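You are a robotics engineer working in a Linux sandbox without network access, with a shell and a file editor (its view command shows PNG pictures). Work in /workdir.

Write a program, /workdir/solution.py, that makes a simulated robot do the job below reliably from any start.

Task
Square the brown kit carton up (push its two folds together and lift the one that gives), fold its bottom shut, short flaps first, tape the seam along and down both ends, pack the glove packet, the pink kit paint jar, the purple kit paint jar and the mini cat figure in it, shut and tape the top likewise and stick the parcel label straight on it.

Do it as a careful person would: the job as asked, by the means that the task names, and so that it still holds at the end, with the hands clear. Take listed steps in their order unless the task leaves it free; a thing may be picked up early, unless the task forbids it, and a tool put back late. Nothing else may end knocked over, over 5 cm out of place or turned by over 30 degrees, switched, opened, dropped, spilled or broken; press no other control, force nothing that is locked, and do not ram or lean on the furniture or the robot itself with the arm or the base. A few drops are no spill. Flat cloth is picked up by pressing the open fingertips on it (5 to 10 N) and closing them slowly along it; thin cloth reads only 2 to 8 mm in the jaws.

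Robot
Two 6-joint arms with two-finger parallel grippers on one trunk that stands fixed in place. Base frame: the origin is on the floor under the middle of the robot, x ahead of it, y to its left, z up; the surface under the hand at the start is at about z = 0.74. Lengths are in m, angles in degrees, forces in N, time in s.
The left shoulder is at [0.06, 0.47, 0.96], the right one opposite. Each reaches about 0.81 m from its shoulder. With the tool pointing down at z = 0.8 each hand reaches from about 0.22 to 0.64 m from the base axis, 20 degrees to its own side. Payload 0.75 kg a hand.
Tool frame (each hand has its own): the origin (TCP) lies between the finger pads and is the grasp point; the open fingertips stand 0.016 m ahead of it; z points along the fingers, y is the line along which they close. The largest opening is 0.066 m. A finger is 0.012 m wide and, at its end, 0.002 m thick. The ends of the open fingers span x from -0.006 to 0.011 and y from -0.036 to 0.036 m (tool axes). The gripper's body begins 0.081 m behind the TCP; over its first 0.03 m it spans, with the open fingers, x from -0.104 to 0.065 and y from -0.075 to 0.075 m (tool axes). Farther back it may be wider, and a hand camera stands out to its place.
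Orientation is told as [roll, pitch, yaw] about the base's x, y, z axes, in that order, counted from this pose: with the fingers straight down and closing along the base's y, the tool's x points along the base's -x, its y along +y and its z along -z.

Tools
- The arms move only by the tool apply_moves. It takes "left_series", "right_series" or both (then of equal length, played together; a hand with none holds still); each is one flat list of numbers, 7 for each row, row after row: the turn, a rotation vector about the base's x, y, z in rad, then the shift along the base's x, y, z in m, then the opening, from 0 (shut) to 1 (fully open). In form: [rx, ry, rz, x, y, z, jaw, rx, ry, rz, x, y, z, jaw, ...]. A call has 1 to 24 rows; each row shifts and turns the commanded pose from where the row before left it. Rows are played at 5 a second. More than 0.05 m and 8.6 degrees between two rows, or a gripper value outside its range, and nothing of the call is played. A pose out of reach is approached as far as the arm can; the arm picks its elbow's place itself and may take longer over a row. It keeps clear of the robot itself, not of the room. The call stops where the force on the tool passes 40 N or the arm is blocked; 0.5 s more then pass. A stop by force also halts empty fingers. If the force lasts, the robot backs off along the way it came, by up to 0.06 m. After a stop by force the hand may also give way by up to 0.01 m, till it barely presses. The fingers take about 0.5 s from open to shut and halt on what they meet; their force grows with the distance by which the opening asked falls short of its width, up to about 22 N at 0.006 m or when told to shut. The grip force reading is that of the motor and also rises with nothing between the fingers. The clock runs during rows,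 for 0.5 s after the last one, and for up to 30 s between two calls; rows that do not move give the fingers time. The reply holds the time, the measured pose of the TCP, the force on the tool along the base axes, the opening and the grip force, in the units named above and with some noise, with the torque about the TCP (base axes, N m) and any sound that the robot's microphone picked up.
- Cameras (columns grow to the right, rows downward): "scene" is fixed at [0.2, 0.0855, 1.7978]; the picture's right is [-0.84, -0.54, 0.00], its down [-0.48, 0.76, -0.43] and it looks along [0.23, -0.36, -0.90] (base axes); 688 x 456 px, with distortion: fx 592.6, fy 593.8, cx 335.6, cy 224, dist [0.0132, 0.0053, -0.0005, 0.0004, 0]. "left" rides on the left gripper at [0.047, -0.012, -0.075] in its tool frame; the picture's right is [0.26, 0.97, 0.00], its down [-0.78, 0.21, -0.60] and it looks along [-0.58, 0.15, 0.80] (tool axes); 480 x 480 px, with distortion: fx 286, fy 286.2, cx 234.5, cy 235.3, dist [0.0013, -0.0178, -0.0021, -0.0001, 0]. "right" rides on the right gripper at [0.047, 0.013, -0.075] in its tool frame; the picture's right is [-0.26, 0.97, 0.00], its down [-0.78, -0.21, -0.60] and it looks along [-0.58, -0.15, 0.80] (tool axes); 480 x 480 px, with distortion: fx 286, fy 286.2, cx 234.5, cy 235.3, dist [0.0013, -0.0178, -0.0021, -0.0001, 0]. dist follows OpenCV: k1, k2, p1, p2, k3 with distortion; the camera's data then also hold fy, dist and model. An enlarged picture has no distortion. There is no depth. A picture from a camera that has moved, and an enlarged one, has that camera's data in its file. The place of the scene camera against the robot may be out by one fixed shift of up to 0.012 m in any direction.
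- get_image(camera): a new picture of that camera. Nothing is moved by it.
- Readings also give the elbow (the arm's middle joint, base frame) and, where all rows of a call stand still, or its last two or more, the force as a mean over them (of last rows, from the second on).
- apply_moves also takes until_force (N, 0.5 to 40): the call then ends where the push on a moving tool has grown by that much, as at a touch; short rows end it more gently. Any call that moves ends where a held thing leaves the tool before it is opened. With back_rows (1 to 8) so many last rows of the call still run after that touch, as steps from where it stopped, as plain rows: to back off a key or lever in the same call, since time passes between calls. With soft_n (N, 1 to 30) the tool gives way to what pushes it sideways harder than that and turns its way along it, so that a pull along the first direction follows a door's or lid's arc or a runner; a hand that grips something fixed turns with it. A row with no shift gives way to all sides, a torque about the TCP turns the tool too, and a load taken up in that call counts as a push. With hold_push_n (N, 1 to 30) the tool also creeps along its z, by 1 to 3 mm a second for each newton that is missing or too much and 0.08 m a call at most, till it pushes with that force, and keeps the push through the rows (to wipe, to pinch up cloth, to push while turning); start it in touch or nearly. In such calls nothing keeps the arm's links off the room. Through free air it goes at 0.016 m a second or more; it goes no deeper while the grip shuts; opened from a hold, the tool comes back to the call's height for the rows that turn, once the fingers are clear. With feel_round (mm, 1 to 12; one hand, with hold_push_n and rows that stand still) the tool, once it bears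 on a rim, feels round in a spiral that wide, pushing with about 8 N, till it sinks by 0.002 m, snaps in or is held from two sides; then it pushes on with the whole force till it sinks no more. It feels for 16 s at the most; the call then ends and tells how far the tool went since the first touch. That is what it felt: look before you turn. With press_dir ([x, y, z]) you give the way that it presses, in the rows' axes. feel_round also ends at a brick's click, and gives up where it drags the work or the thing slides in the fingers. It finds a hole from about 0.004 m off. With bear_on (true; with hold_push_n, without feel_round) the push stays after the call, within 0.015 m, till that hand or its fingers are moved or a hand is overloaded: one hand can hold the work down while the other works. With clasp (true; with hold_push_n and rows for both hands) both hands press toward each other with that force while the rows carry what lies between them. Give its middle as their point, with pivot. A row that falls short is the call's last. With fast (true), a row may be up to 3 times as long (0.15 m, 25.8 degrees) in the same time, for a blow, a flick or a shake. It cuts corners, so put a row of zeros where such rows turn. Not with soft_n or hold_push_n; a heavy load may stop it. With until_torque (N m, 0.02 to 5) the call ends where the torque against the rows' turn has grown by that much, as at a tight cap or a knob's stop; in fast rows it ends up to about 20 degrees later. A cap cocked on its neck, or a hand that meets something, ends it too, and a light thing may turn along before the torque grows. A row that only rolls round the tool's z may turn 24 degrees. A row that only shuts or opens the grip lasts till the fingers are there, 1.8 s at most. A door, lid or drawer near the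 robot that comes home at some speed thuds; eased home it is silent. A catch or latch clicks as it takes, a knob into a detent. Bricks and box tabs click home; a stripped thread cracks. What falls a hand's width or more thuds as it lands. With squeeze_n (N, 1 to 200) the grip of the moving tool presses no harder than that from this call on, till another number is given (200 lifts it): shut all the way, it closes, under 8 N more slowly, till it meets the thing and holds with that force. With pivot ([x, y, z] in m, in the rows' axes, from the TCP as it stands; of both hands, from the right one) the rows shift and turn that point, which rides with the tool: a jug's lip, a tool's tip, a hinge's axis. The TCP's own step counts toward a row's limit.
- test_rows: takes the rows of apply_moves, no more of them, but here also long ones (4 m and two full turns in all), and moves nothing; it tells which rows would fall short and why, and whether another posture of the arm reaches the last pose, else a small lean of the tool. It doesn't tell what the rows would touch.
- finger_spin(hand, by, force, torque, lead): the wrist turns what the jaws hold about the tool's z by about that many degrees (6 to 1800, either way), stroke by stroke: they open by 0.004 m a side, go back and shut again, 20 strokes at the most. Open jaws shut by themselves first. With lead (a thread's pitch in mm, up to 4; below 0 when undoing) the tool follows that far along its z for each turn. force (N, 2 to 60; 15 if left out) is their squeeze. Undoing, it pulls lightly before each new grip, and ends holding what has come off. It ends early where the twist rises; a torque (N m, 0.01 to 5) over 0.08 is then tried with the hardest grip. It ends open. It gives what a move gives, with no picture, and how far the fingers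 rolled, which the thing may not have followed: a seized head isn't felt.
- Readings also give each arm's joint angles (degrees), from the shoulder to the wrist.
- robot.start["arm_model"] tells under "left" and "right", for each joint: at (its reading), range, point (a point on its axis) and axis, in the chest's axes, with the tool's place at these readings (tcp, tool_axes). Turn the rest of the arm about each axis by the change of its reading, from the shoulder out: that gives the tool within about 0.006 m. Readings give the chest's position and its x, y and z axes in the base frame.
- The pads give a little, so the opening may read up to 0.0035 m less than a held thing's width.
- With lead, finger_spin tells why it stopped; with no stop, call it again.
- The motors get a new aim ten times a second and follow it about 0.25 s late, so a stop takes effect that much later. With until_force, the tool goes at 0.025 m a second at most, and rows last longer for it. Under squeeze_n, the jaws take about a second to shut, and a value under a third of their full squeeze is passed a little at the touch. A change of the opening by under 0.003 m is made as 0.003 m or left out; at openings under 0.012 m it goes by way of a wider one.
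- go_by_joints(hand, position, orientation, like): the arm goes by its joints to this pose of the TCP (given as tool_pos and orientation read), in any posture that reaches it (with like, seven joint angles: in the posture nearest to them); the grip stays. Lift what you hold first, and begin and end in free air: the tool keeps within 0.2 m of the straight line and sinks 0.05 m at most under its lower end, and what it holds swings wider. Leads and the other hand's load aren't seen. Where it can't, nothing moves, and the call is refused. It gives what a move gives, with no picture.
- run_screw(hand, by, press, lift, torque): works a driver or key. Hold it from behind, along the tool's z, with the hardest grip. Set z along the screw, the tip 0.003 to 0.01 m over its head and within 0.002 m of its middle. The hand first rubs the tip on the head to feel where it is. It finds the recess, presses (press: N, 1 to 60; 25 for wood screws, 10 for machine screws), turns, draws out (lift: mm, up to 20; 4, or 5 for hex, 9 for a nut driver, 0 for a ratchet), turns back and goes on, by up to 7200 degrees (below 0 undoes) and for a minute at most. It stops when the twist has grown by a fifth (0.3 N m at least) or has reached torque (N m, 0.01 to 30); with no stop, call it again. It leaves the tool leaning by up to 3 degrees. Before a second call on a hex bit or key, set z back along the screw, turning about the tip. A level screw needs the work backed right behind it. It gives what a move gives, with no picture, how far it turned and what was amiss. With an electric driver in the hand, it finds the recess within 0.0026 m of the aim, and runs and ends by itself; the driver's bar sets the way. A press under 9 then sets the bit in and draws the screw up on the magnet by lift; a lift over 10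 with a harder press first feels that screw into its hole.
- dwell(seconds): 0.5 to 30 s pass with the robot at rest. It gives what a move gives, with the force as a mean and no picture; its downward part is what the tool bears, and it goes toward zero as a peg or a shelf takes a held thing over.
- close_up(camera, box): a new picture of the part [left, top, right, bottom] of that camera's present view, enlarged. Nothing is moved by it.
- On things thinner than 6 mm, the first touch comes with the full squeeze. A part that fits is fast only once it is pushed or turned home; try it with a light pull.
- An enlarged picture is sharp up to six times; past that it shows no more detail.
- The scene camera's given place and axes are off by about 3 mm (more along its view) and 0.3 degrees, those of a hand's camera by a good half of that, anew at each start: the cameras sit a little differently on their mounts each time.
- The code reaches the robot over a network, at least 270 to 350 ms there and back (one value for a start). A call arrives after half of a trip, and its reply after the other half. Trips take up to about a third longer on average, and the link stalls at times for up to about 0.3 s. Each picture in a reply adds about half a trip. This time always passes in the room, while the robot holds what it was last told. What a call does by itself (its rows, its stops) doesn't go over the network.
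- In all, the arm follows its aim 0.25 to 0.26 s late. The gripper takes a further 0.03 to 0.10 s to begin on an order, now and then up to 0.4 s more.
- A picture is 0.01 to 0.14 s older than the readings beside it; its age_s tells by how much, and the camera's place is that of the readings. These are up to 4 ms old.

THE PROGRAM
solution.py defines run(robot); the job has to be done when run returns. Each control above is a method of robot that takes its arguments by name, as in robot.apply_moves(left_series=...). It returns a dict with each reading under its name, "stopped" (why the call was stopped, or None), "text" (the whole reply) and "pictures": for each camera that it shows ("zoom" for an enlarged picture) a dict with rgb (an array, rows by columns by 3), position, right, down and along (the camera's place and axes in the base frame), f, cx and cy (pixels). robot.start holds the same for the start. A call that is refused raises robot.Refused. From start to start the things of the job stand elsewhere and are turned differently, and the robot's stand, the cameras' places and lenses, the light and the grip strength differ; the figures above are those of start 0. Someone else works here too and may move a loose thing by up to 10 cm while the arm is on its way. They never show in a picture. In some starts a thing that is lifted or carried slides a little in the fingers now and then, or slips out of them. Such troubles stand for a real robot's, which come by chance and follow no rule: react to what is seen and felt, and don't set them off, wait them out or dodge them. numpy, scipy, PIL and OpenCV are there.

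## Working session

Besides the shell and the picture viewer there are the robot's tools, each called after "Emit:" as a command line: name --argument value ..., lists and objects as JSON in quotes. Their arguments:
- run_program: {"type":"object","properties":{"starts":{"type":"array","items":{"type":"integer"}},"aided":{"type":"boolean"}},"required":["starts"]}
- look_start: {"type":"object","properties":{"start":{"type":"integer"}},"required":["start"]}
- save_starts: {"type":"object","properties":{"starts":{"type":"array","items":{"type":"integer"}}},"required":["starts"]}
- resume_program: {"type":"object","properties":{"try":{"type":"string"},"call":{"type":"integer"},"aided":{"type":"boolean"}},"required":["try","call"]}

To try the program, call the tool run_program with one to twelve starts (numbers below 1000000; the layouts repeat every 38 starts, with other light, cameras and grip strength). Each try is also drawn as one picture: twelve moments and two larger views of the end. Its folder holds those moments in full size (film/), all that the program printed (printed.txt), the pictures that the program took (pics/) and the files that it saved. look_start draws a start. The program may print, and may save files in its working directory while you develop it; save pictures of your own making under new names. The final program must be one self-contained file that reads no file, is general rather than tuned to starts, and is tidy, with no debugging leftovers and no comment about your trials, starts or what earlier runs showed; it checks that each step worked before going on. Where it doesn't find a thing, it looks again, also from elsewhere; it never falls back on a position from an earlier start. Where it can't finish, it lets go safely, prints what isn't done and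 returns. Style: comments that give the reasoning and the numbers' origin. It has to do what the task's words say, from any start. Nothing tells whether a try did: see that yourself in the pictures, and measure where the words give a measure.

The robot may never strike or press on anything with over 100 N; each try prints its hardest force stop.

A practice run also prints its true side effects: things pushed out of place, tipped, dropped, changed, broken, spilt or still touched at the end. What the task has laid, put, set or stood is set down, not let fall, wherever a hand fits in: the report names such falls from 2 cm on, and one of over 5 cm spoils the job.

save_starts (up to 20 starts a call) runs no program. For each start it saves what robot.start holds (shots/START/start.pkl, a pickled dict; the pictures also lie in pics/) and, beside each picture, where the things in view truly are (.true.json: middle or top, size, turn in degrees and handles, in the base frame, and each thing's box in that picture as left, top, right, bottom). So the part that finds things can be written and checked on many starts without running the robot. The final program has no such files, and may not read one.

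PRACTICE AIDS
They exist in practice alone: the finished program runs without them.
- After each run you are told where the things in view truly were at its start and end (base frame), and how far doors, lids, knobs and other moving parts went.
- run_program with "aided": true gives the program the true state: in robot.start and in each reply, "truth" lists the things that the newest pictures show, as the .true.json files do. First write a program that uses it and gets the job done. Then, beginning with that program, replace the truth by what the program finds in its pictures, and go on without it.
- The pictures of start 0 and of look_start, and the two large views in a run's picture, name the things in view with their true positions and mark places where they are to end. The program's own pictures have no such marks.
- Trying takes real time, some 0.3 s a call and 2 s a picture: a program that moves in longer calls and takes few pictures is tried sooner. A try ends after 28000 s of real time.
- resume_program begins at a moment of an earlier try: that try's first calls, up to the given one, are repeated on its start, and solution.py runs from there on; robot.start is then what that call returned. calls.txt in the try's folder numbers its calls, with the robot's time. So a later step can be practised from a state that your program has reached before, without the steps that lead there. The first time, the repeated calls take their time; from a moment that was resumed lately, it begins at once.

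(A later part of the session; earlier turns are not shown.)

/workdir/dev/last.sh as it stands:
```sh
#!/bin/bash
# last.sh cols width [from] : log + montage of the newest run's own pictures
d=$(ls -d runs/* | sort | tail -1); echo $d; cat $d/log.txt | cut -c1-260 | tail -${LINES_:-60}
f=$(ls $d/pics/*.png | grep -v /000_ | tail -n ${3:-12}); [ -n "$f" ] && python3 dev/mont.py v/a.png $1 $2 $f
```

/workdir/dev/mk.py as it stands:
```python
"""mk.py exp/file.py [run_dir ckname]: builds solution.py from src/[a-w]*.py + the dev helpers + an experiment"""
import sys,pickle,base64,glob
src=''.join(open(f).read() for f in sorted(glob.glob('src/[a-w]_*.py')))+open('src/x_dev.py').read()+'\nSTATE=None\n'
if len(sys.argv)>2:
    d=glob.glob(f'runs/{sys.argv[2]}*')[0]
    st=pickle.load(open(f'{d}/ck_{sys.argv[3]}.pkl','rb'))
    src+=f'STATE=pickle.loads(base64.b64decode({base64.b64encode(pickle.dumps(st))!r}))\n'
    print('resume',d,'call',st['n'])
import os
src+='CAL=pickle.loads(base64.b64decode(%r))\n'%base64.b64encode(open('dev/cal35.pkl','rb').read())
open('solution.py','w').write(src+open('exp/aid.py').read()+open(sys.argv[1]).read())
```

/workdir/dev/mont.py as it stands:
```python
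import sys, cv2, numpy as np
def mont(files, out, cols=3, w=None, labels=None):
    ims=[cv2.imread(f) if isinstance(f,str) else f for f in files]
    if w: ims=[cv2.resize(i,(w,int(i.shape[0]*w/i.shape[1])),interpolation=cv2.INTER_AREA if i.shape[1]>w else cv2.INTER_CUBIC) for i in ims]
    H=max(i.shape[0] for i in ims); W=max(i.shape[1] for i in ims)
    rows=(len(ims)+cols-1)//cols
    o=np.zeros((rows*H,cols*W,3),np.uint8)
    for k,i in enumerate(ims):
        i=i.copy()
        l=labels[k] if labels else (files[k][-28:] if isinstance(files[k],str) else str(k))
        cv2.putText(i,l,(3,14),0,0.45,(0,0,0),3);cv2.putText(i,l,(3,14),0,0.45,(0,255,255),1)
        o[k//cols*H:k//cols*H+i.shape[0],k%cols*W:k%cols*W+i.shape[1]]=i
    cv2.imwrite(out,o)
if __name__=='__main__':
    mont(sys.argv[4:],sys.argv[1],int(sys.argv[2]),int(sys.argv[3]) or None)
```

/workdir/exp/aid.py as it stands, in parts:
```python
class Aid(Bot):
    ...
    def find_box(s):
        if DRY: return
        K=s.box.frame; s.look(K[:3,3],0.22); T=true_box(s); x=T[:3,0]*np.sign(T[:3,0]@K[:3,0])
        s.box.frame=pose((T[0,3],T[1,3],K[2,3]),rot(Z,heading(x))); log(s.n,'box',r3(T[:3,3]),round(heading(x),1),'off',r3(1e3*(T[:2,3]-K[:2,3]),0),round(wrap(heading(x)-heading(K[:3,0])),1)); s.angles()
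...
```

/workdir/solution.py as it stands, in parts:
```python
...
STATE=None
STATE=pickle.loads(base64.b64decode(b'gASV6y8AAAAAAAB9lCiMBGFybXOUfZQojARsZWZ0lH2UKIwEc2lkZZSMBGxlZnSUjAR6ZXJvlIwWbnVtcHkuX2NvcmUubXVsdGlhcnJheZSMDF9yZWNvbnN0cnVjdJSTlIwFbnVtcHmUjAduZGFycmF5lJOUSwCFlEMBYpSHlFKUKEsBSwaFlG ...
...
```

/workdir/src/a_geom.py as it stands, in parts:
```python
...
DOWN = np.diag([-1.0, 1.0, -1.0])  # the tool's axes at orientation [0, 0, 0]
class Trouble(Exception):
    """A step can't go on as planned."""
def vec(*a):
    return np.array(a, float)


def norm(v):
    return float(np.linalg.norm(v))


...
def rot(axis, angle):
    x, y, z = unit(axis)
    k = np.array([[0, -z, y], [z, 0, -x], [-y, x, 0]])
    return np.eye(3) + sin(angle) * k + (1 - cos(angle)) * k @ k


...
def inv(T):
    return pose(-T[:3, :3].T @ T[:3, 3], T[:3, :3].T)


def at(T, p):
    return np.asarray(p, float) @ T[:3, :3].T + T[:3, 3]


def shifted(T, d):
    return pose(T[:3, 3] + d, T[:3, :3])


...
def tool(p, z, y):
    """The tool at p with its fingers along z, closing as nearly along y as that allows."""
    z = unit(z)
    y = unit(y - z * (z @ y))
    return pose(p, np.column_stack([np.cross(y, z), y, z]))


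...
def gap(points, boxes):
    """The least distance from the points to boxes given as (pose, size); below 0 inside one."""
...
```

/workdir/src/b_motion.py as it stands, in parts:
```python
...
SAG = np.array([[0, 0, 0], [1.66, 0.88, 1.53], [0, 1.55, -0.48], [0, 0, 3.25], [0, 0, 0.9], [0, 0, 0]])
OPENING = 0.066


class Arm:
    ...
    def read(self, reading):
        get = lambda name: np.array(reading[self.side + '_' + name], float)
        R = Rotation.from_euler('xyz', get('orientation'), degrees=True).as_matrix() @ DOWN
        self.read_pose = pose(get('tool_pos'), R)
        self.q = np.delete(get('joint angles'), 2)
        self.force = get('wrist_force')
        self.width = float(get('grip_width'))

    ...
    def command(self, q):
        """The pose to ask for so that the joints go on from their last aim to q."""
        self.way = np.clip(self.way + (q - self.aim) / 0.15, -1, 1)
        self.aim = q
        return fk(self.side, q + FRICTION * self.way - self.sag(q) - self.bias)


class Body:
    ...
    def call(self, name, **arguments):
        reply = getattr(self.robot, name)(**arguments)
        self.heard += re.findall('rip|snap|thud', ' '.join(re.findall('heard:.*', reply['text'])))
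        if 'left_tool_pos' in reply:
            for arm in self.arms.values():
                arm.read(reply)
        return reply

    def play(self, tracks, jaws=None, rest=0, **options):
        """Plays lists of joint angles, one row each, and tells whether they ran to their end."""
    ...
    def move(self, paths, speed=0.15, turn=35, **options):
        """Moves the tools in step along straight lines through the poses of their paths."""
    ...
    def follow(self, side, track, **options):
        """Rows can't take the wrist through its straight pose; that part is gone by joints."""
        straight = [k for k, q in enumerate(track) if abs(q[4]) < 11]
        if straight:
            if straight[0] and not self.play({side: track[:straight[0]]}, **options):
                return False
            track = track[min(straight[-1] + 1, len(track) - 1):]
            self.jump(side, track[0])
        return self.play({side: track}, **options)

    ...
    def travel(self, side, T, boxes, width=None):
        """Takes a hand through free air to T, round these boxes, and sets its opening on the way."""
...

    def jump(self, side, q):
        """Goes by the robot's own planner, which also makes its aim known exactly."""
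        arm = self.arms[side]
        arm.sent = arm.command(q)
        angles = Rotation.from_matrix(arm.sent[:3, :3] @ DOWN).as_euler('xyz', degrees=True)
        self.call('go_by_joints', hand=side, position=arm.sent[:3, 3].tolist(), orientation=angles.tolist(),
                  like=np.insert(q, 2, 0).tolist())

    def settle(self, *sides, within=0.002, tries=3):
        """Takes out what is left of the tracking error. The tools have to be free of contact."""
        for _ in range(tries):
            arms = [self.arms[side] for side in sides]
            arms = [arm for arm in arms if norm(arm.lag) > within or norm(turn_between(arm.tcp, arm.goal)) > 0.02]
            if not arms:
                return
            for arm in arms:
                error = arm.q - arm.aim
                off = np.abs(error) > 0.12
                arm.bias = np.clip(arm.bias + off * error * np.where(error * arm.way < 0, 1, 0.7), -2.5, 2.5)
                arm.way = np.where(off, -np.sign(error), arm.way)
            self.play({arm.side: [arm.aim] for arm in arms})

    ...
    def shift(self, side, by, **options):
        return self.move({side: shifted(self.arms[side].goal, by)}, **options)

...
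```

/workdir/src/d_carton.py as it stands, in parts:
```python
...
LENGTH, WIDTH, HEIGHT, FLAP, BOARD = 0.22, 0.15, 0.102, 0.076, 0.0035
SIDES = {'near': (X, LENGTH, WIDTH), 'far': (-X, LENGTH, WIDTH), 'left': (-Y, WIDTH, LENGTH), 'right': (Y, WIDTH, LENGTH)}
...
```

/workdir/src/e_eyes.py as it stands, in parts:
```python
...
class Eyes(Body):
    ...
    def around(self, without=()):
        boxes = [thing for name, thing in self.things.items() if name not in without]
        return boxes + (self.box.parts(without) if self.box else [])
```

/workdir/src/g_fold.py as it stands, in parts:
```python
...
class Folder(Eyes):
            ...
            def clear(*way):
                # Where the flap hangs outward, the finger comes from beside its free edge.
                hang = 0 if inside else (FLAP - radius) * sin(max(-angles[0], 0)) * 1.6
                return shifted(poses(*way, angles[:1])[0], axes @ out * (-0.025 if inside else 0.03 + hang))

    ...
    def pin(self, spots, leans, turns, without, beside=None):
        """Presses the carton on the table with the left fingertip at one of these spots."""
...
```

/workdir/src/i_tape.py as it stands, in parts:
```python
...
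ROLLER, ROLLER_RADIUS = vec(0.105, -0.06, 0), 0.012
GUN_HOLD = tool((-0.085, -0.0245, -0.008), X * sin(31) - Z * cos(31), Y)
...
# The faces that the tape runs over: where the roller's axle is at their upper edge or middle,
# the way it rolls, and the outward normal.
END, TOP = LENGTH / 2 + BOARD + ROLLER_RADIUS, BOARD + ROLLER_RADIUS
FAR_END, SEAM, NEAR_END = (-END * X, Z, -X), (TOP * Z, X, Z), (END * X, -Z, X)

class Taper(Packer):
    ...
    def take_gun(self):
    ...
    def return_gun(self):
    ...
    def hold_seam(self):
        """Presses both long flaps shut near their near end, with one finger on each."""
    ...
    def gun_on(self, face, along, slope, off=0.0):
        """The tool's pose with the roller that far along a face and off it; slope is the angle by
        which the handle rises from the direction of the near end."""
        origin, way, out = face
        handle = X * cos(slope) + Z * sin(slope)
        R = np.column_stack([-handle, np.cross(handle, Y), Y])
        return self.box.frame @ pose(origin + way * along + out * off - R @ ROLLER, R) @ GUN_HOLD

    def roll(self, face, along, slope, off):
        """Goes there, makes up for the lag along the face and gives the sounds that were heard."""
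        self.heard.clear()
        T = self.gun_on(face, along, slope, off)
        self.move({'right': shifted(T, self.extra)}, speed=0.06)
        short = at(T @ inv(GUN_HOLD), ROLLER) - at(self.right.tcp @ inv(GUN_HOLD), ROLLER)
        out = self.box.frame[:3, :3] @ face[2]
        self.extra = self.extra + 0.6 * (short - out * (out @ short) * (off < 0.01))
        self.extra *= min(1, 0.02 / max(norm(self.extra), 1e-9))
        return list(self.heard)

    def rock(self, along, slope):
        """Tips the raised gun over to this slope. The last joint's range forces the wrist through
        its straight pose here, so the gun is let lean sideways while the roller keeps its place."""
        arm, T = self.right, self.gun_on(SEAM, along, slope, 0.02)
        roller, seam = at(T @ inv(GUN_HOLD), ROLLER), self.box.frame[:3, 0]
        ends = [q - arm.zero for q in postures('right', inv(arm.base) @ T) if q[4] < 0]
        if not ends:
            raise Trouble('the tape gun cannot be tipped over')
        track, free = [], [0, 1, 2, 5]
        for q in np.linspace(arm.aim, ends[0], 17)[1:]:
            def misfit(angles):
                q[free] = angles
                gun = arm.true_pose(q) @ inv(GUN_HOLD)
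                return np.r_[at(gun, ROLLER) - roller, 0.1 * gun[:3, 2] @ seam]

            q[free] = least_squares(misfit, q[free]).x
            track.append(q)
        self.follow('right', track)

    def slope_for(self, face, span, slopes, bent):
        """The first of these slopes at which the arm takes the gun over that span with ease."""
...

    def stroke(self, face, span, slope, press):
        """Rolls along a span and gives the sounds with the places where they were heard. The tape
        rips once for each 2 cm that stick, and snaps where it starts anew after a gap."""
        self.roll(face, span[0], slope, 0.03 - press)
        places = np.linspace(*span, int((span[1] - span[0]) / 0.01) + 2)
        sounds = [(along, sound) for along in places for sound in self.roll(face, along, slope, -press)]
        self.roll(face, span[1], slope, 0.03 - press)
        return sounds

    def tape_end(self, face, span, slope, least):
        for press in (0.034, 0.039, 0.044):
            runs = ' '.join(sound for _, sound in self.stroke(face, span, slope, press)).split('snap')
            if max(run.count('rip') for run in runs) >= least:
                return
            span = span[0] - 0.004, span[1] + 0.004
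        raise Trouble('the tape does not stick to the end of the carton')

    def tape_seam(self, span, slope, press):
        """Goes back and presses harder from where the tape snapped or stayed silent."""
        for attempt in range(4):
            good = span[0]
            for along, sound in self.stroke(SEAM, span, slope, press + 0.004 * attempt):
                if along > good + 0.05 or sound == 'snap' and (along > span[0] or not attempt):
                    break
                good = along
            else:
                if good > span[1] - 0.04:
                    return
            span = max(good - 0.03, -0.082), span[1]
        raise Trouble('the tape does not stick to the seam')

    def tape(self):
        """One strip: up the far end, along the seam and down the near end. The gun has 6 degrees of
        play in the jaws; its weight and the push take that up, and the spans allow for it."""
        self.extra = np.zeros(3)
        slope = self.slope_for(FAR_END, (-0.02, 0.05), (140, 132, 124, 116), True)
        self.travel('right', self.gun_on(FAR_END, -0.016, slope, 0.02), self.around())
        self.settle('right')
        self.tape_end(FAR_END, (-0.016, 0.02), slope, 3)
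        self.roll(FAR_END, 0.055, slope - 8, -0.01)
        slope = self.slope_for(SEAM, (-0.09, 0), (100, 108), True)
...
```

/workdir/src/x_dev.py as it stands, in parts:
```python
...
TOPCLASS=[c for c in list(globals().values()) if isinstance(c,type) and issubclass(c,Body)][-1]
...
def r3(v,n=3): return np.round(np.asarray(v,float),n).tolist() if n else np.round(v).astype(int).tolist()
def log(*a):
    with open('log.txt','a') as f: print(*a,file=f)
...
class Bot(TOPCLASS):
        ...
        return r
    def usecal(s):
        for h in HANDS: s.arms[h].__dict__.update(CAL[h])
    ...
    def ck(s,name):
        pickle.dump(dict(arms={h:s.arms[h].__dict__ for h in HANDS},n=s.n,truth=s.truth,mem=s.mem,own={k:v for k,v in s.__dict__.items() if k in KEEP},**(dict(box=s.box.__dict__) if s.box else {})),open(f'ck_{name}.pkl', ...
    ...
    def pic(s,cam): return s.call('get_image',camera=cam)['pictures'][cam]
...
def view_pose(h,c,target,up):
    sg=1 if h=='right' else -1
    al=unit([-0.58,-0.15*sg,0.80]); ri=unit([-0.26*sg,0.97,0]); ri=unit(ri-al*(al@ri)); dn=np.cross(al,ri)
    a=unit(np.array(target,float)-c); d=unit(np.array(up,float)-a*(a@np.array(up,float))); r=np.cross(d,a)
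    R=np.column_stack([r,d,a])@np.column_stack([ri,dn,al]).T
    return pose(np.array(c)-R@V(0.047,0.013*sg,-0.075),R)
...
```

Emit:
resume_program --try "runs/070_start35" --call 554 --aided true

```text
start 35: the program ran to its end; ended at 1185 s after 106 calls; force stops 0; side effects: none; picture: runs/075_start35/film.png
truly, at the start (base frame, m): brown kit carton middle [0.474, -0.105, 0.742], turned -90.0 degrees; glove packet middle [0.44, 0.348, 0.753], turned 91.0 degrees; brown kit carton inside top [0.429, -0.105, 0.818], turned -90.0 degrees; kit paint jar middle [0.566, 0.042, 0.765], turned 7.0 degrees; kit paint jar middle [0.497, 0.235, 0.765], turned 35.0 degrees; mini cat figure middle [0.352, 0.304, 0.778], turned -99.0 degrees; parcel label middle [0.594, 0.195, 0.815], turned -90.0 degrees; brown kit carton left bottom flap middle [0.389, -0.07, 0.748], turned to 0.0 degrees (shut 90.0, open 0.0); brown kit carton front bottom flap middle [0.385, -0.105, 0.742], turned to 0.0 degrees (shut 90.0, open 0.0); label feeder middle [0.62, 0.195, 0.777], turned -90.0 degrees; brown kit carton back bottom flap middle [0.385, -0.255, 0.751], turned to 0.0 degrees (shut 90.0, open 0.0); brown kit carton left wall middle [0.474, -0.07, 0.748], turned to 2.0 degrees (shut 90.0, open 0.0); brown kit carton back wall middle [0.474, -0.255, 0.751], turned to 178.0 degrees (shut 90.0, open 0.0); brown kit carton left top flap middle [0.559, -0.07, 0.748], turned to 0.0 degrees (shut 90.0, open 0.0)
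truly, at the end (base frame, m): brown kit carton middle [0.351, -0.198, 0.793], turned 146.0 degrees; kit paint jar middle [0.577, 0.111, 0.765], turned 39.0 degrees; parcel label middle [0.594, 0.195, 0.815], turned -90.0 degrees; red tape gun middle [0.509, -0.532, 0.769], turned 12.0 degrees; brown kit carton left wall middle [0.484, -0.195, 0.793], turned to 87.6 degrees (shut 90.0, open 0.0); brown kit carton left top flap middle [0.451, -0.175, 0.839], turned to 90.0 degrees (shut 90.0, open 0.0); brown kit carton right top flap middle [0.331, -0.09, 0.839], turned to 90.0 degrees (shut 90.0, open 0.0); brown kit carton right wall middle [0.298, -0.07, 0.793], turned to 87.6 degrees (shut 90.0, open 0.0); brown kit carton front top flap middle [0.372, -0.166, 0.843], turned to 90.2 degrees (shut 90.0, open 0.0); brown kit carton back top flap middle [0.41, -0.099, 0.843], turned to 90.3 degrees (shut 90.0, open 0.0); label feeder middle [0.62, 0.195, 0.777], turned -90.0 degrees; brown kit carton back wall middle [0.432, -0.068, 0.792], turned to 92.4 degrees (shut 90.0, open 0.0)
truly, parts that move: brown kit carton left bottom flap turns from 90 (shut) to 0 (open) degrees: 0 at the start, 0 to 0 on the way, 0 at the end; brown kit carton front bottom flap turns from 90 (shut) to 0 (open) degrees: 0 at the start, 0 to 0 on the way, 0 at the end; brown kit carton back bottom flap turns from 90 (shut) to 0 (open) degrees: 0 at the start, 0 to 0 on the way, 0 at the end; brown kit carton left wall turns from 90 (shut) to 0 (open) degrees: 2 at the start, 2 to 87.6 on the way, 87.6 at the end; brown kit carton back wall turns from 90 (shut) to 0 (open) degrees: 178 at the start, 92.4 to 178 on the way, 92.4 at the end; brown kit carton left top flap turns from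 90 (shut) to 0 (open) degrees: 0 at the start, 0 to 90 on the way, 90 at the end; brown kit carton right top flap turns from 90 (shut) to 0 (open) degrees: 90 at the start, 90 to 90 on the way, 90 at the end; brown kit carton back top flap turns from 90 (shut) to 0 (open) degrees: 86.8 at the start, 86.8 to 90.3 on the way, 90.3 at the end
```

```bash
cd /workdir; LINES_=100 dev/last.sh 2 600 4 | tail -n +20
```

```text
579 [0, 100, 24] [] rol [1, 5, 37] true [4, 12, 28] ex [1, -8, -1] lag [0, 8, 1]
580 best left (array([ 0.06  , -0.058 ,  0.0035]), 35, 20, 315) 0.018 [49, 36, 76, 42, 43, 41]
589 [-5, 45, 17] [] rol [-10, 14, 27] true [-16, 19, 17] ex [4, -16, 2] lag [-7, 15, -4]
590 [-5, 45, -13] [] rol [-17, 2, 15] true [-27, 10, 12] ex [11, -17, 2] lag [-8, 15, 4]
591 [4, 45, -13] [] rol [-1, 2, 13] true [-12, 8, 11] ex [12, -16, 2] lag [-10, 14, 4]
592 [14, 45, -13] [] rol [10, 3, 13] true [0, 10, 11] ex [13, -15, 2] lag [-11, 14, 4]
593 [23, 45, -13] [] rol [18, 3, 12] true [7, 10, 12] ex [13, -15, 1] lag [-11, 13, 3]
594 [32, 45, -13] [] rol [28, 4, 12] true [16, 11, 12] ex [14, -15, 1] lag [-12, 13, 4]
595 [41, 45, -13] [] rol [36, 5, 12] true [25, 12, 10] ex [14, -14, 1] lag [-13, 14, 4]
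596 [51, 45, -13] [] rol [47, 5, 12] true [34, 11, 10] ex [14, -15, 1] lag [-12, 14, 3]
597 [60, 45, -13] [] rol [56, 5, 12] true [45, 11, 12] ex [13, -15, 1] lag [-12, 14, 4]
598 [69, 45, -13] [] rol [64, 5, 11] true [53, 12, 12] ex [14, -15, 1] lag [-13, 14, 4]
599 [79, 45, -13] [] rol [73, 5, 11] true [63, 12, 12] ex [14, -15, 1] lag [-13, 14, 4]
600 [88, 45, -13] [] rol [83, 6, 12] true [72, 12, 12] ex [14, -15, 0] lag [-12, 14, 4]
601 [97, 45, -13] [] rol [92, 5, 12] true [81, 12, 12] ex [13, -15, 0] lag [-13, 14, 4]
602 [106, 45, -13] [] rol [101, 4, 11] true [89, 12, 12] ex [14, -14, 0] lag [-13, 13, 4]
603 [116, 45, -13] [] rol [110, 6, 11] true [97, 12, 12] ex [14, -14, 0] lag [-14, 14, 4]
604 [125, 45, -13] ['heard: snap'] rol [120, 5, 11] true [109, 12, 10] ex [14, -14, 0] lag [-13, 13, 4]
605 [125, 45, 17] [] rol [129, 8, 25] true [120, 15, 20] ex [10, -17, 4] lag [-10, 14, -7]
606 [-35, 45, 13] [] rol [-31, 7, 25] true [-40, 12, 18] ex [6, -18, 5] lag [-7, 17, -7]
607 [-35, 45, -17] ['heard: rip'] rol [-42, 0, 14] true [-52, 9, 12] ex [10, -17, 5] lag [-7, 16, 6]
608 [-26, 45, -17] [] rol [-33, 7, 10] true [-46, 12, 12] ex [11, -16, 4] lag [-10, 17, 1]
609 [-16, 45, -17] [] rol [-22, 4, 10] true [-36, 9, 12] ex [12, -16, 3] lag [-11, 16, 2]
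610 [-7, 45, -17] ['heard: rip'] rol [-11, 4, 10] true [-25, 10, 11] ex [12, -15, 3] lag [-10, 16, 3]
611 [3, 45, -17] ['heard: rip'] rol [-1, 4, 10] true [-14, 8, 11] ex [12, -15, 2] lag [-10, 15, 4]
612 [12, 45, -17] [] rol [7, 5, 9] true [-6, 8, 12] ex [13, -15, 2] lag [-11, 15, 3]
613 [21, 45, -17] ['heard: rip'] rol [17, 5, 10] true [4, 9, 10] ex [13, -15, 2] lag [-11, 15, 4]
614 [31, 45, -17] [] rol [26, 5, 10] true [13, 9, 12] ex [13, -15, 1] lag [-12, 14, 5]
615 [40, 45, -17] ['heard: rip'] rol [35, 5, 9] true [22, 10, 10] ex [14, -15, 1] lag [-12, 14, 4]
616 [50, 45, -17] [] rol [44, 4, 9] true [30, 8, 11] ex [14, -14, 1] lag [-12, 13, 4]
617 [59, 45, -17] ['heard: rip'] rol [54, 5, 8] true [41, 9, 12] ex [14, -14, 1] lag [-13, 13, 3]
618 [69, 45, -17] [] rol [64, 5, 8] true [49, 8, 12] ex [14, -14, 1] lag [-13, 13, 4]
619 [78, 45, -17] [] rol [72, 5, 8] true [59, 9, 10] ex [14, -14, 1] lag [-13, 13, 3]
620 [87, 45, -17] ['heard: rip'] rol [81, 5, 7] true [69, 8, 11] ex [15, -14, 0] lag [-13, 12, 3]
621 [97, 45, -17] ['heard: rip'] rol [92, 5, 7] true [78, 8, 11] ex [15, -14, 0] lag [-13, 12, 3]
622 [106, 45, -17] [] rol [101, 5, 7] true [88, 9, 11] ex [15, -14, 0] lag [-13, 12, 3]
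623 [116, 45, -17] ['heard: rip'] rol [110, 5, 7] true [97, 8, 10] ex [15, -14, 0] lag [-14, 12, 3]
624 [125, 45, -17] [] rol [120, 5, 7] true [105, 7, 10] ex [15, -14, 0] lag [-14, 12, 4]
625 [125, 45, 13] [] rol [127, 9, 23] true [116, 10, 19] ex [11, -16, 3] lag [-13, 13, -6]
626 [-40, 22, 0] [] rol [125, 4, 43] true [113, 4, 42] ex [10, -17, 1] lag [-13, 12, 1]
627 [-12, 22, -4] [] rol [118, 3, 14] true [106, 2, 14] ex [10, -18, 0] lag [-14, 11, 1]
628 [-12, 22, -34] ['heard: snap'] rol [86, 5, 11] true [74, 5, 10] ex [9, -18, 0] lag [-14, 13, -3]
629 [-3, 22, -34] [] rol [86, 2, 10] true [73, 1, 10] ex [8, -18, -4] lag [-13, 13, 4]
630 [5, 22, -34] ['heard: rip'] rol [82, -1, 8] true [70, -2, 11] ex [7, -15, -10] lag [-12, 11, 8]
631 [14, 22, -34] [] rol [80, 1, -4] true [69, 1, 6] ex [6, -13, -14] lag [-13, 11, 10]
632 [22, 22, -34] [] rol [78, 2, -10] true [67, 1, 4] ex [5, -11, -16] lag [-12, 10, 12]
633 [22, 22, -4] ['heard: rip'] rol [105, 5, -12] true [95, 4, 4] ex [3, -11, -17] lag [-14, 10, 13]
634 [-16, 22, -9] [] rol [105, 12, 1] true [92, 9, 7] ex [3, -18, -7] lag [-14, 14, -1]
635 [-16, 22, -39] [] rol [78, 4, 7] true [63, 2, 9] ex [3, -20, -2] lag [-12, 13, -3]
636 [-8, 22, -39] [] rol [76, 2, 9] true [63, 0, 10] ex [3, -20, -2] lag [-14, 13, 1]
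637 [1, 22, -39] [] rol [75, -3, 8] true [62, -4, 9] ex [3, -18, -8] lag [-13, 11, 7]
638 [9, 22, -39] ['heard: rip'] rol [72, -1, 2] true [60, -3, 7] ex [3, -15, -13] lag [-13, 11, 10]
639 [18, 22, -39] [] rol [73, 0, -7] true [60, -2, 5] ex [2, -13, -15] lag [-10, 12, 12]
640 [26, 22, -39] ['heard: rip'] rol [71, 1, -12] true [59, -3, 5] ex [2, -10, -17] lag [-9, 10, 14]
641 [26, 22, -9] ['heard: rip'] rol [99, 5, -17] true [86, 4, 3] ex [1, -10, -17] lag [-12, 9, 14]
642 [0, 22, 20] [] rol [131, 8, -9] true [117, 5, 5] ex [9, -14, -11] lag [-13, 10, 3]
643 [-100, 32, 25] [] rol [148, 7, 82] true [134, 3, 79] ex [10, -17, 0] lag [-12, 11, -7]
[]
CK taped 644
645 box [0.391, -0.133, 0.792] 146.8 off [-2, 2] -0.5
645  bt=90.3 back=92.4 ft=90.2 lt=90.0 left=87.6 rt=90.0 right=87.6 [([0.351, -0.198, 0.793], 146.0, 90)]
656 grip right 0.05 -> 0.0498 lag [4, -2, 5]
660 box [0.391, -0.133, 0.792] 146.8 off [0, 0] 0.0
660  bt=90.3 back=92.4 ft=90.2 lt=90.0 left=87.6 rt=90.0 right=87.6 [([0.351, -0.198, 0.793], 146.0, 90)]
CK free 660
```

View /workdir/v/a.png

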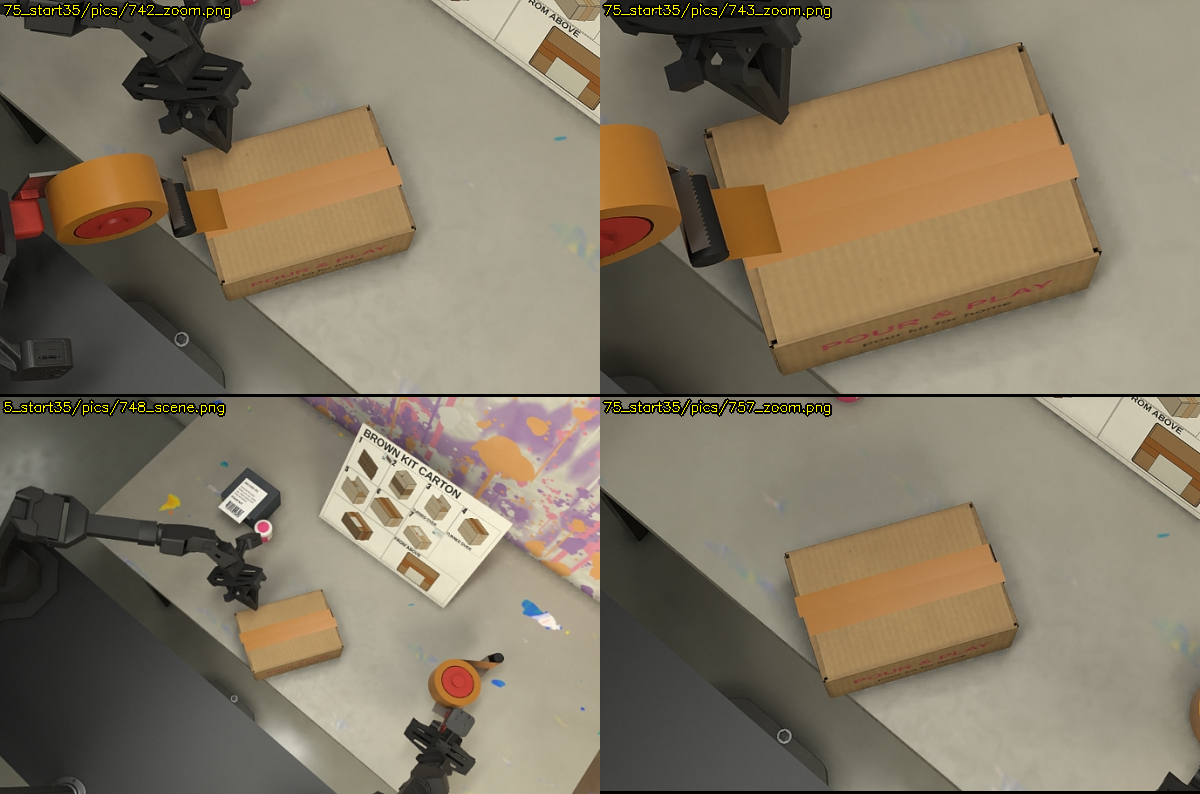

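```bash
cd /workdir; python3 - <<'E'
p='src/b_motion.py'; s=open(p).read()
s=s.replace("-2.5, 2.5)","-4, 4)")
open(p,'w').write(s)
p='src/i_tape.py'; s=open(p).read()
a=s.index('    def roll('); b=s.index('    def rock(')
s=s[:a]+'''    def roll(self, face, along, slope, off):
        """Goes there, makes up for the lag along the face and gives the sounds that were heard."""
        self.heard.clear()
        T = self.gun_on(face, along, slope, off)
        self.move({'right': shifted(T, self.extra)}, speed=0.06)
        self.short = at(T @ inv(GUN_HOLD), ROLLER) - at(self.right.tcp @ inv(GUN_HOLD), ROLLER)
        out = self.box.frame[:3, :3] @ face[2]
        self.extra = self.extra + 0.6 * (self.short - out * (out @ self.short) * (off < 0.015))
        self.extra *= min(1, 0.02 / max(norm(self.extra), 1e-9))
        return list(self.heard)

'''+s[b:]
s=s.replace("self.gun_on(SEAM, along, slope, 0.02)","self.gun_on(SEAM, along, slope, 0.03)")
s=s.replace("""        self.follow('right', track)
""","""        arm.bias, self.extra = np.zeros(6), np.zeros(3)
        self.follow('right', track)
        self.settle('right')
""")
a=s.index('    def stroke(')
s=s[:a]+'''    def stroke(self, face, span, slope, press):
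        """Rolls along a span and yields each sound with the place where it was heard. The tape rips
        once for each 2 cm that stick, and snaps where it starts anew after a gap."""
        for along in np.linspace(*span, int(abs(span[1] - span[0]) / 0.009) + 2):
            for sound in self.roll(face, along, slope, -press):
                yield along, sound

    def tape_up(self, face, slope):
        """Tapes an end from below: two lengths on the wall, and a third rip round its edge."""
        for attempt in range(4):
            low, rips = -0.023 - 0.006 * attempt, 0
            self.roll(face, low, slope, 0.018)
            for along, sound in self.stroke(face, (low, 0.013 + 0.004 * attempt), slope, 0.036 + 0.004 * attempt):
                rips = rips + 1 if sound == 'rip' else 0
                if rips == 3:
                    return
            self.roll(face, 0.01, slope, 0.018)
        raise Trouble('the tape does not stick to the end of the carton')

    def tape_down(self, slope):
        """Takes the strip on down the near end and tells whether it stuck for two lengths."""
        self.roll(NEAR_END, 0.04, slope, 0.022)
        self.roll(NEAR_END, -0.01, slope, 0.02)
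        self.roll(NEAR_END, -0.01, slope, 0.0)
        sounds = []
        for along, sound in self.stroke(NEAR_END, (0.002, -0.036), slope, 0.036):
            sounds.append(sound)
            if len(sounds) == 2:
                break
        # A roller that has slipped on to the top rips too, but it can't sink.
        return sounds == ['rip', 'rip'] and along < -0.004 and self.short[2] > -0.009

    def tape_seam(self, span, slope, press):
        """Goes back and presses harder from where the tape snapped or stayed silent."""
        for attempt in range(4):
            good = span[0]
            self.roll(SEAM, span[0], slope, 0.022)
            for along, sound in self.stroke(SEAM, span, slope, press + 0.005 * attempt):
                if along > good + 0.05 or sound == 'snap' and (along > span[0] or not attempt):
                    break
                good = along
            else:
                along = span[1]
            self.roll(SEAM, along, slope, 0.022)
            if along == span[1] and good > along - 0.04:
                return
            span = max(good - 0.03, -0.082), span[1]
        raise Trouble('the tape does not stick to the seam')

    def tape(self):
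        """One strip: up the far end, along the seam and down the near end. The gun yields in the
        jaws by up to 6 degrees, which is 2 cm at the roller, so the way is checked by ear."""
        self.extra = np.zeros(3)
        slope = self.slope_for(FAR_END, (-0.03, 0.05), (140, 132, 124, 116), True)
        self.travel('right', self.gun_on(FAR_END, -0.023, slope, 0.02), self.around())
        self.settle('right')
        self.tape_up(FAR_END, slope)
        self.roll(FAR_END, 0.015, slope, 0.0)
        self.roll(FAR_END, 0.05, slope - 8, -0.01)
        self.tape_seam((-0.08, 0), self.slope_for(SEAM, (-0.09, 0), (100, 108), True), 0.015)
        # The tape now holds the flaps, so the left hand can leave the seam to the gun.
        slope, last = (self.slope_for(face, span, slopes, False) for face, span, slopes in
                       ((SEAM, (0, 0.13), (45, 38, 52)), (NEAR_END, (-0.03, 0.03), (22, 29, 36))))
        self.shift('left', 0.05 * Z)
        self.pin([vec(x, -0.058, BOARD) for x in (0.03, 0.06)], (20, 35, 45), range(0, 360, 45), SIDES,
                 [self.gun_on(SEAM, x, slope) for x in (0, 0.06, 0.12)] + [self.gun_on(NEAR_END, -0.02, last)])
        self.rock(0.0, slope)
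        self.tape_seam((0.0, 0.118), slope, 0.026)
        if not self.tape_down(last):
            self.roll(NEAR_END, 0.01, last, 0.022)
            self.tape_up(NEAR_END, last)
        # The blade cuts once the roller is 9 cm from the last place where the tape sticks.
        self.roll(NEAR_END, 0.0, last, 0.02)
        self.roll(NEAR_END, 0.12, last + 10, 0.025)
        self.shift('left', 0.06 * Z)
'''
s=s.replace("(END * X, -Z, X)","(END * X, Z, X)").replace("the way it rolls, and the outward normal","the way along it, and the outward normal")
open(p,'w').write(s)
E
cat > exp/e42.py <<'E'
def run(robot):
    b=Aid(robot,STATE); b.take_gun(); b.hold_seam(); b.find_box(); b.ck('held')
    try: b.tape()
    except Trouble as e: log('TROUBLE',e)
    log(b.heard); b.ck('taped'); b.find_box()
    b.return_gun(); b.shift("left",0.06*Z); K=b.box.frame
    b.travel('left',view_pose('left',at(K,(0.22,-0.06,0.08)),at(K,(0.11,0,-0.03)),-Z),b.around()); b.pic('left');b.travel('right',view_pose('right',at(K,(-0.2,0.12,0.08)),at(K,(-0.11,0,-0.03)),-Z),b.around()); b.pic('right'); b.ck('free')
E
python3 dev/mk.py exp/e42.py 070 long && python3 dev/dry.py 35 | tail -5
```

```text
resume runs/070_start35 call 539
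dry ok 75 calls 346 rows 0 bad
```

Emit:
resume_program --try "runs/070_start35" --call 539 --aided true

```text
start 35: the program crashed; ended at 1082 s after 47 calls; force stops 0; side effects: kit carton back top is still touched; pk gun is still touched; picture: runs/076_start35/film.png
truly, at the start (base frame, m): brown kit carton middle [0.474, -0.105, 0.742], turned -90.0 degrees; glove packet middle [0.44, 0.348, 0.753], turned 91.0 degrees; brown kit carton inside top [0.429, -0.105, 0.818], turned -90.0 degrees; kit paint jar middle [0.566, 0.042, 0.765], turned 7.0 degrees; kit paint jar middle [0.497, 0.235, 0.765], turned 35.0 degrees; mini cat figure middle [0.352, 0.304, 0.778], turned -99.0 degrees; parcel label middle [0.594, 0.195, 0.815], turned -90.0 degrees; brown kit carton left bottom flap middle [0.389, -0.07, 0.748], turned to 0.0 degrees (shut 90.0, open 0.0); brown kit carton front bottom flap middle [0.385, -0.105, 0.742], turned to 0.0 degrees (shut 90.0, open 0.0); label feeder middle [0.62, 0.195, 0.777], turned -90.0 degrees; brown kit carton back bottom flap middle [0.385, -0.255, 0.751], turned to 0.0 degrees (shut 90.0, open 0.0); brown kit carton left wall middle [0.474, -0.07, 0.748], turned to 2.0 degrees (shut 90.0, open 0.0); brown kit carton back wall middle [0.474, -0.255, 0.751], turned to 178.0 degrees (shut 90.0, open 0.0); brown kit carton left top flap middle [0.559, -0.07, 0.748], turned to 0.0 degrees (shut 90.0, open 0.0)
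truly, at the end (base frame, m): brown kit carton middle [0.353, -0.202, 0.793], turned 146.0 degrees; glove packet middle [0.339, -0.123, 0.76], turned 56.0 degrees; kit paint jar middle [0.577, 0.111, 0.765], turned 39.0 degrees; mini cat figure middle [0.402, -0.135, 0.782], turned -35.0 degrees; parcel label middle [0.594, 0.195, 0.815], turned -90.0 degrees; brown kit carton back top flap middle [0.413, -0.103, 0.843], turned to 90.3 degrees (shut 90.0, open 0.0); brown kit carton right top flap middle [0.333, -0.094, 0.839], turned to 90.1 degrees (shut 90.0, open 0.0); red tape gun middle [0.413, -0.165, 1.038], turned 2.0 degrees; brown kit carton back wall middle [0.434, -0.072, 0.792], turned to 92.4 degrees (shut 90.0, open 0.0); brown kit carton right wall middle [0.301, -0.074, 0.793], turned to 87.6 degrees (shut 90.0, open 0.0); brown kit carton front top flap middle [0.374, -0.17, 0.843], turned to 90.3 degrees (shut 90.0, open 0.0); brown kit carton right bottom flap middle [0.333, -0.095, 0.746], turned to 89.7 degrees (shut 90.0, open 0.0); brown kit carton back bottom flap middle [0.413, -0.103, 0.742], turned to 89.8 degrees (shut 90.0, open 0.0); brown kit carton left top flap middle [0.454, -0.179, 0.839], turned to 90.1 degrees (shut 90.0, open 0.0); brown kit carton front bottom flap middle [0.374, -0.171, 0.742], turned to 89.8 degrees (shut 90.0, open 0.0); brown kit carton left bottom flap middle [0.454, -0.179, 0.746], turned to 89.7 degrees (shut 90.0, open 0.0)
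truly, parts that move: brown kit carton left bottom flap turns from 90 (shut) to 0 (open) degrees: 0 at the start, 0 to 89.7 on the way, 89.7 at the end; brown kit carton front bottom flap turns from 90 (shut) to 0 (open) degrees: 0 at the start, 0 to 89.8 on the way, 89.8 at the end; brown kit carton back bottom flap turns from 90 (shut) to 0 (open) degrees: 0 at the start, 0 to 89.8 on the way, 89.8 at the end; brown kit carton left wall turns from 90 (shut) to 0 (open) degrees: 2 at the start, 2 to 87.6 on the way, 87.6 at the end; brown kit carton back wall turns from 90 (shut) to 0 (open) degrees: 178 at the start, 92.4 to 178 on the way, 92.4 at the end; brown kit carton left top flap turns from 90 (shut) to 0 (open) degrees: 0 at the start, 0 to 148.1 on the way, 90.1 at the end; brown kit carton right top flap turns from 90 (shut) to 0 (open) degrees: -0.8 at the start, -0.8 to 149.5 on the way, 90.1 at the end; brown kit carton right wall turns from 90 (shut) to 0 (open) degrees: 87.6 at the start, 87.5 to 87.6 on the way, 87.6 at the end
Traceback (most recent call last):
  File "solution.py", line 1235, in run
    try: b.tape()
         ~~~~~~^^
  File "solution.py", line 1042, in tape
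    self.rock(0.0, slope)
    ~~~~~~~~~^^^^^^^^^^^^
  File "solution.py", line 962, in rock
    self.follow('right', track)
    ~~~~~~~~~~~^^^^^^^^^^^^^^^^
  File "solution.py", line 431, in follow
    self.jump(side, track[0])
    ~~~~~~~~~^^^^^^^^^^^^^^^^
  File "solution.py", line 480, in jump
    self.call('go_by_joints', hand=side, position=arm.sent[:3, 3].tolist(), orientation=angles.tolist(),
    ~~~~~~~~~^^^^^^^^^^^^^^^^^^^^^^^^^^^^^^^^^^^^^^^^^^^^^^^^^^^^^^^^^^^^^^^^^^^^^^^^^^^^^^^^^^^^^^^^^^^
  File "solution.py", line 1095, in call
    r=Body.call(s,name,**k); s.n+=1; s.note(r); s.last=r
  File "solution.py", line 359, in call
    reply = getattr(self.robot, name)(**arguments)
Refused: it found no way there; nothing moved
```

```bash
cd /workdir; LINES_=100 dev/last.sh 3 450 5 | sed 's/heard: //; s/ lag.*//'
```

```text
runs/076_start35
544 grip right 0.028 -> 0.0279
545 grip right 0.0 -> 0.0216
546 best left (40, -1) 0.03 [71, 37, 68, -30, 45, 53]
555 box [0.393, -0.135, 0.793] 147.3 off [0, 1] 0.1
555  bb=89.7 bt=90.3 back=92.4 ft=90.3 lt=90.0 rb=89.7 rt=90.0 right=87.6 [([0.353, -0.201, 0.793], 146.0, 90)]
CK held 555
561 [-23, 124, 18] [] rol [-144, 2, -29] true [-142, -2, -32] ex [0, -1, 3]
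562 [-23, 124, -36] ['rip'] rol [-105, 3, -30] true [-122, -3, -40] ex [0, -3, 8]
563 [-16, 124, -36] [] rol [-105, 1, -21] true [-122, -4, -31] ex [0, -3, 11]
564 [-9, 124, -36] ['rip'] rol [-104, 0, -11] true [-122, -5, -21] ex [0, -3, 13]
565 [-1, 124, -36] [] rol [-104, 0, -2] true [-122, -5, -11] ex [0, -3, 13]
566 [6, 124, -36] ['rip'] rol [-104, 0, 5] true [-123, -5, -4] ex [0, -3, 13]
567 [15, 124, 0] [] rol [-126, -3, 27] true [-140, -7, 15] ex [0, -1, 6]
568 [50, 116, -10] [] rol [-115, -1, 48] true [-130, -6, 40] ex [0, -1, 8]
569 [-80, 100, 22] [] rol [-78, 6, 35] true [-93, 0, 31] ex [-1, -5, 9]
570 [-80, 100, -15] ['rip'] rol [-77, -2, 16] true [-77, 0, 11] ex [-3, -3, 9]
571 [-71, 100, -15] [] rol [-71, -1, 13] true [-69, 1, 9] ex [-3, -3, 9]
572 [-62, 100, -15] [] rol [-62, 1, 14] true [-61, 2, 9] ex [-3, -3, 9]
573 [-53, 100, -15] ['rip'] rol [-55, 1, 13] true [-53, 4, 9] ex [-2, -4, 9]
574 [-44, 100, -15] [] rol [-45, 1, 14] true [-43, 3, 9] ex [-2, -4, 9]
575 [-36, 100, -15] ['rip'] rol [-35, -1, 14] true [-34, 2, 9] ex [-3, -4, 9]
576 [-27, 100, -15] [] rol [-26, 0, 14] true [-25, 3, 9] ex [-3, -4, 9]
577 [-18, 100, -15] ['rip'] rol [-19, 2, 14] true [-17, 4, 9] ex [-2, -5, 9]
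578 [-9, 100, -15] [] rol [-9, 1, 14] true [-8, 2, 9] ex [-2, -6, 9]
579 [0, 100, -15] ['rip'] rol [0, 1, 14] true [2, 2, 9] ex [-2, -6, 9]
580 [0, 100, 22] [] rol [-2, 2, 36] true [0, 4, 32] ex [-1, -7, 10]
581 best left (array([ 0.06  , -0.058 ,  0.0035]), 35, 20, 315) 0.018 [49, 36, 76, 42, 43, 41]
```

View /workdir/v/a.png

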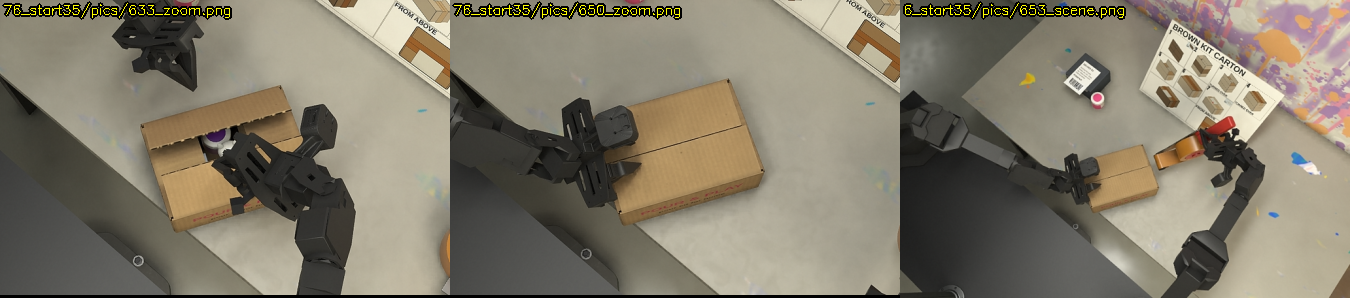

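```bash
cd /workdir; python3 - <<'E'
p='src/b_motion.py'; s=open(p).read()
s=s.replace("""            track = track[min(straight[-1] + 1, len(track) - 1):]
            self.jump(side, track[0])
""","""            last = min(straight[-1] + 1, len(track) - 1)
            if not self.jump(side, track[last]):
                for q in track[straight[0]:last]:
                    self.play({side: [q]})
            track = track[last:]
""")
a=s.index("    def jump("); b=s.index("    def settle(")
s=s[:a]+'''    def jump(self, side, q):
        """Goes by the robot's own planner, if that agrees; it also makes the aim known exactly."""
        arm = self.arms[side]
        before = arm.aim
        T = arm.command(q)
        angles = Rotation.from_matrix(T[:3, :3] @ DOWN).as_euler('xyz', degrees=True)
        try:
            self.call('go_by_joints', hand=side, position=T[:3, 3].tolist(), orientation=angles.tolist(),
                      like=np.insert(q, 2, 0).tolist())
        except self.robot.Refused:
            arm.aim = before
            return False
        arm.sent = T
        return True

'''+s[b:]
s=s.replace("OPENING = 0.066\n","OPENING = 0.066\nHOME = {'left': tool((0.28, 0.27, 1.03), -Z, rot(Z, -30) @ Y), 'right': tool((0.28, -0.42, 1.03), -Z, Y)}\n")
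open(p,'w').write(s)
p='src/i_tape.py'; s=open(p).read()
s=s.replace("""        self.shift('left', 0.05 * Z)
        self.pin(""","""        self.shift('left', 0.05 * Z)
        self.travel('left', HOME['left'], self.around())
        self.rock(0.0, slope)
        self.pin(""").replace("""        self.rock(0.0, slope)
        self.tape_seam""","""        self.tape_seam""")
open(p,'w').write(s)
p='src/x_dev.py'; s=open(p).read()
s=s.replace("    def usecal(s):","    def jump(s,side,q):\n        r=TOPCLASS.jump(s,side,q); log(s.n,'jump',side,r3(q,0),r); return r\n    def usecal(s):")
open(p,'w').write(s)
E
sed -i 's/b=Aid(robot,STATE); b.take_gun(); b.hold_seam(); b.find_box(); b.ck(.held.)/b=Aid(robot,STATE)/' exp/e42.py; python3 dev/mk.py exp/e42.py 076 held && python3 dev/dry.py 35 | tail -5
```

```text
resume runs/076_start35 call 555
dry ok 65 calls 297 rows 0 bad
```

Emit:
resume_program --try "runs/076_start35" --call 555 --aided true

```text
start 35: the program ran to its end; ended at 1149 s after 76 calls; force stops 1, the hardest at 58 N; side effects: none; picture: runs/077_start35/film.png
truly, at the start (base frame, m): brown kit carton middle [0.474, -0.105, 0.742], turned -90.0 degrees; glove packet middle [0.44, 0.348, 0.753], turned 91.0 degrees; brown kit carton inside top [0.429, -0.105, 0.818], turned -90.0 degrees; kit paint jar middle [0.566, 0.042, 0.765], turned 7.0 degrees; kit paint jar middle [0.497, 0.235, 0.765], turned 35.0 degrees; mini cat figure middle [0.352, 0.304, 0.778], turned -99.0 degrees; parcel label middle [0.594, 0.195, 0.815], turned -90.0 degrees; brown kit carton left bottom flap middle [0.389, -0.07, 0.748], turned to 0.0 degrees (shut 90.0, open 0.0); brown kit carton front bottom flap middle [0.385, -0.105, 0.742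], turned to 0.0 degrees (shut 90.0, open 0.0); label feeder middle [0.62, 0.195, 0.777], turned -90.0 degrees; brown kit carton back bottom flap middle [0.385, -0.255, 0.751], turned to 0.0 degrees (shut 90.0, open 0.0); brown kit carton left wall middle [0.474, -0.07, 0.748], turned to 2.0 degrees (shut 90.0, open 0.0); brown kit carton back wall middle [0.474, -0.255, 0.751], turned to 178.0 degrees (shut 90.0, open 0.0); brown kit carton left top flap middle [0.559, -0.07, 0.748], turned to 0.0 degrees (shut 90.0, open 0.0)
truly, at the end (base frame, m): brown kit carton middle [0.354, -0.203, 0.793], turned 146.0 degrees; kit paint jar middle [0.577, 0.111, 0.765], turned 39.0 degrees; parcel label middle [0.594, 0.195, 0.815], turned -90.0 degrees; brown kit carton right top flap middle [0.334, -0.095, 0.839], turned to 90.0 degrees (shut 90.0, open 0.0); brown kit carton right wall middle [0.302, -0.075, 0.793], turned to 87.6 degrees (shut 90.0, open 0.0); brown kit carton left top flap middle [0.455, -0.18, 0.839], turned to 90.0 degrees (shut 90.0, open 0.0); brown kit carton left wall middle [0.487, -0.2, 0.793], turned to 87.6 degrees (shut 90.0, open 0.0); brown kit carton back top flap middle [0.414, -0.104, 0.843], turned to 90.3 degrees (shut 90.0, open 0.0); brown kit carton front top flap middle [0.375, -0.171, 0.843], turned to 90.2 degrees (shut 90.0, open 0.0); brown kit carton back wall middle [0.435, -0.072, 0.792], turned to 92.4 degrees (shut 90.0, open 0.0); red tape gun middle [0.481, -0.519, 0.769], turned 5.0 degrees; leaflet middle [0.813, -0.18, 0.873], turned -90.0 degrees; label feeder middle [0.62, 0.195, 0.777], turned -90.0 degrees
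truly, parts that move: brown kit carton left bottom flap turns from 90 (shut) to 0 (open) degrees: 0 at the start, 0 to 89.7 on the way, 89.7 at the end; brown kit carton front bottom flap turns from 90 (shut) to 0 (open) degrees: 0 at the start, 0 to 89.8 on the way, 89.8 at the end; brown kit carton back bottom flap turns from 90 (shut) to 0 (open) degrees: 0 at the start, 0 to 89.8 on the way, 89.8 at the end; brown kit carton left wall turns from 90 (shut) to 0 (open) degrees: 2 at the start, 2 to 87.6 on the way, 87.6 at the end; brown kit carton back wall turns from 90 (shut) to 0 (open) degrees: 178 at the start, 92.4 to 178 on the way, 92.4 at the end; brown kit carton left top flap turns from 90 (shut) to 0 (open) degrees: 0 at the start, 0 to 90.1 on the way, 90 at the end; brown kit carton front top flap turns from 90 (shut) to 0 (open) degrees: 46.8 at the start, 46.8 to 90.3 on the way, 90.2 at the end; brown kit carton back top flap turns from 90 (shut) to 0 (open) degrees: 47.9 at the start, 47.9 to 90.3 on the way, 90.3 at the end
```

```bash
cd /workdir; LINES_=100 dev/last.sh 3 450 3 | sed 's/heard: //; s/ lag.*//' | tail -n +21
```

```text
580 [0, 100, 22] [] rol [-2, 1, 37] true [0, 2, 32] ex [-1, -6, 10]
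583 jump right [58, -12, 126, 76, -12, 75] False
587 apply_moves !! None ["right hand out of reach, approached as far as the arm can: row 1 (row 1: the arm can't take that pose from this posture; short by 0.007 m and 2.0 degrees)"]
588 apply_moves !! None ["right hand out of reach, approached as far as the arm can: row 1 (row 1: the arm can't take that pose from this posture; short by 0.016 m and 5.0 degrees)"]
589 apply_moves !! None ['right hand out of reach, approached as far as the arm can: row 1 (row 1: joint 6 at its end (1 is at the shoulder); short by 0.034 m and 7.0 degrees)']
589 best left (array([ 0.06  , -0.058 ,  0.0035]), 35, 20, 315) 0.018 [49, 36, 76, 42, 43, 41]
TROUBLE the right hand cannot reach [ 0.31 -0.07  1.04]
[]
CK taped 593
594 box [0.394, -0.138, 0.792] 146.5 off [1, -3] -0.8
594  bt=90.3 back=92.4 fb=89.8 ft=90.3 lb=89.7 lt=90.1 left=87.6 rt=90.0 right=87.6 [([0.353, -0.202, 0.793], 146.0, 90)]
594 jump right [1, -4, 131, 78, 11, -54] False
622 apply_moves !! stopped in row 1 (right hand): the force on the tool passed its limit at 58 N (the readings are from after the stop); the commanded pose is now the measured one []
622 grip right 0.05 -> 0.0438
CK free 629
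```

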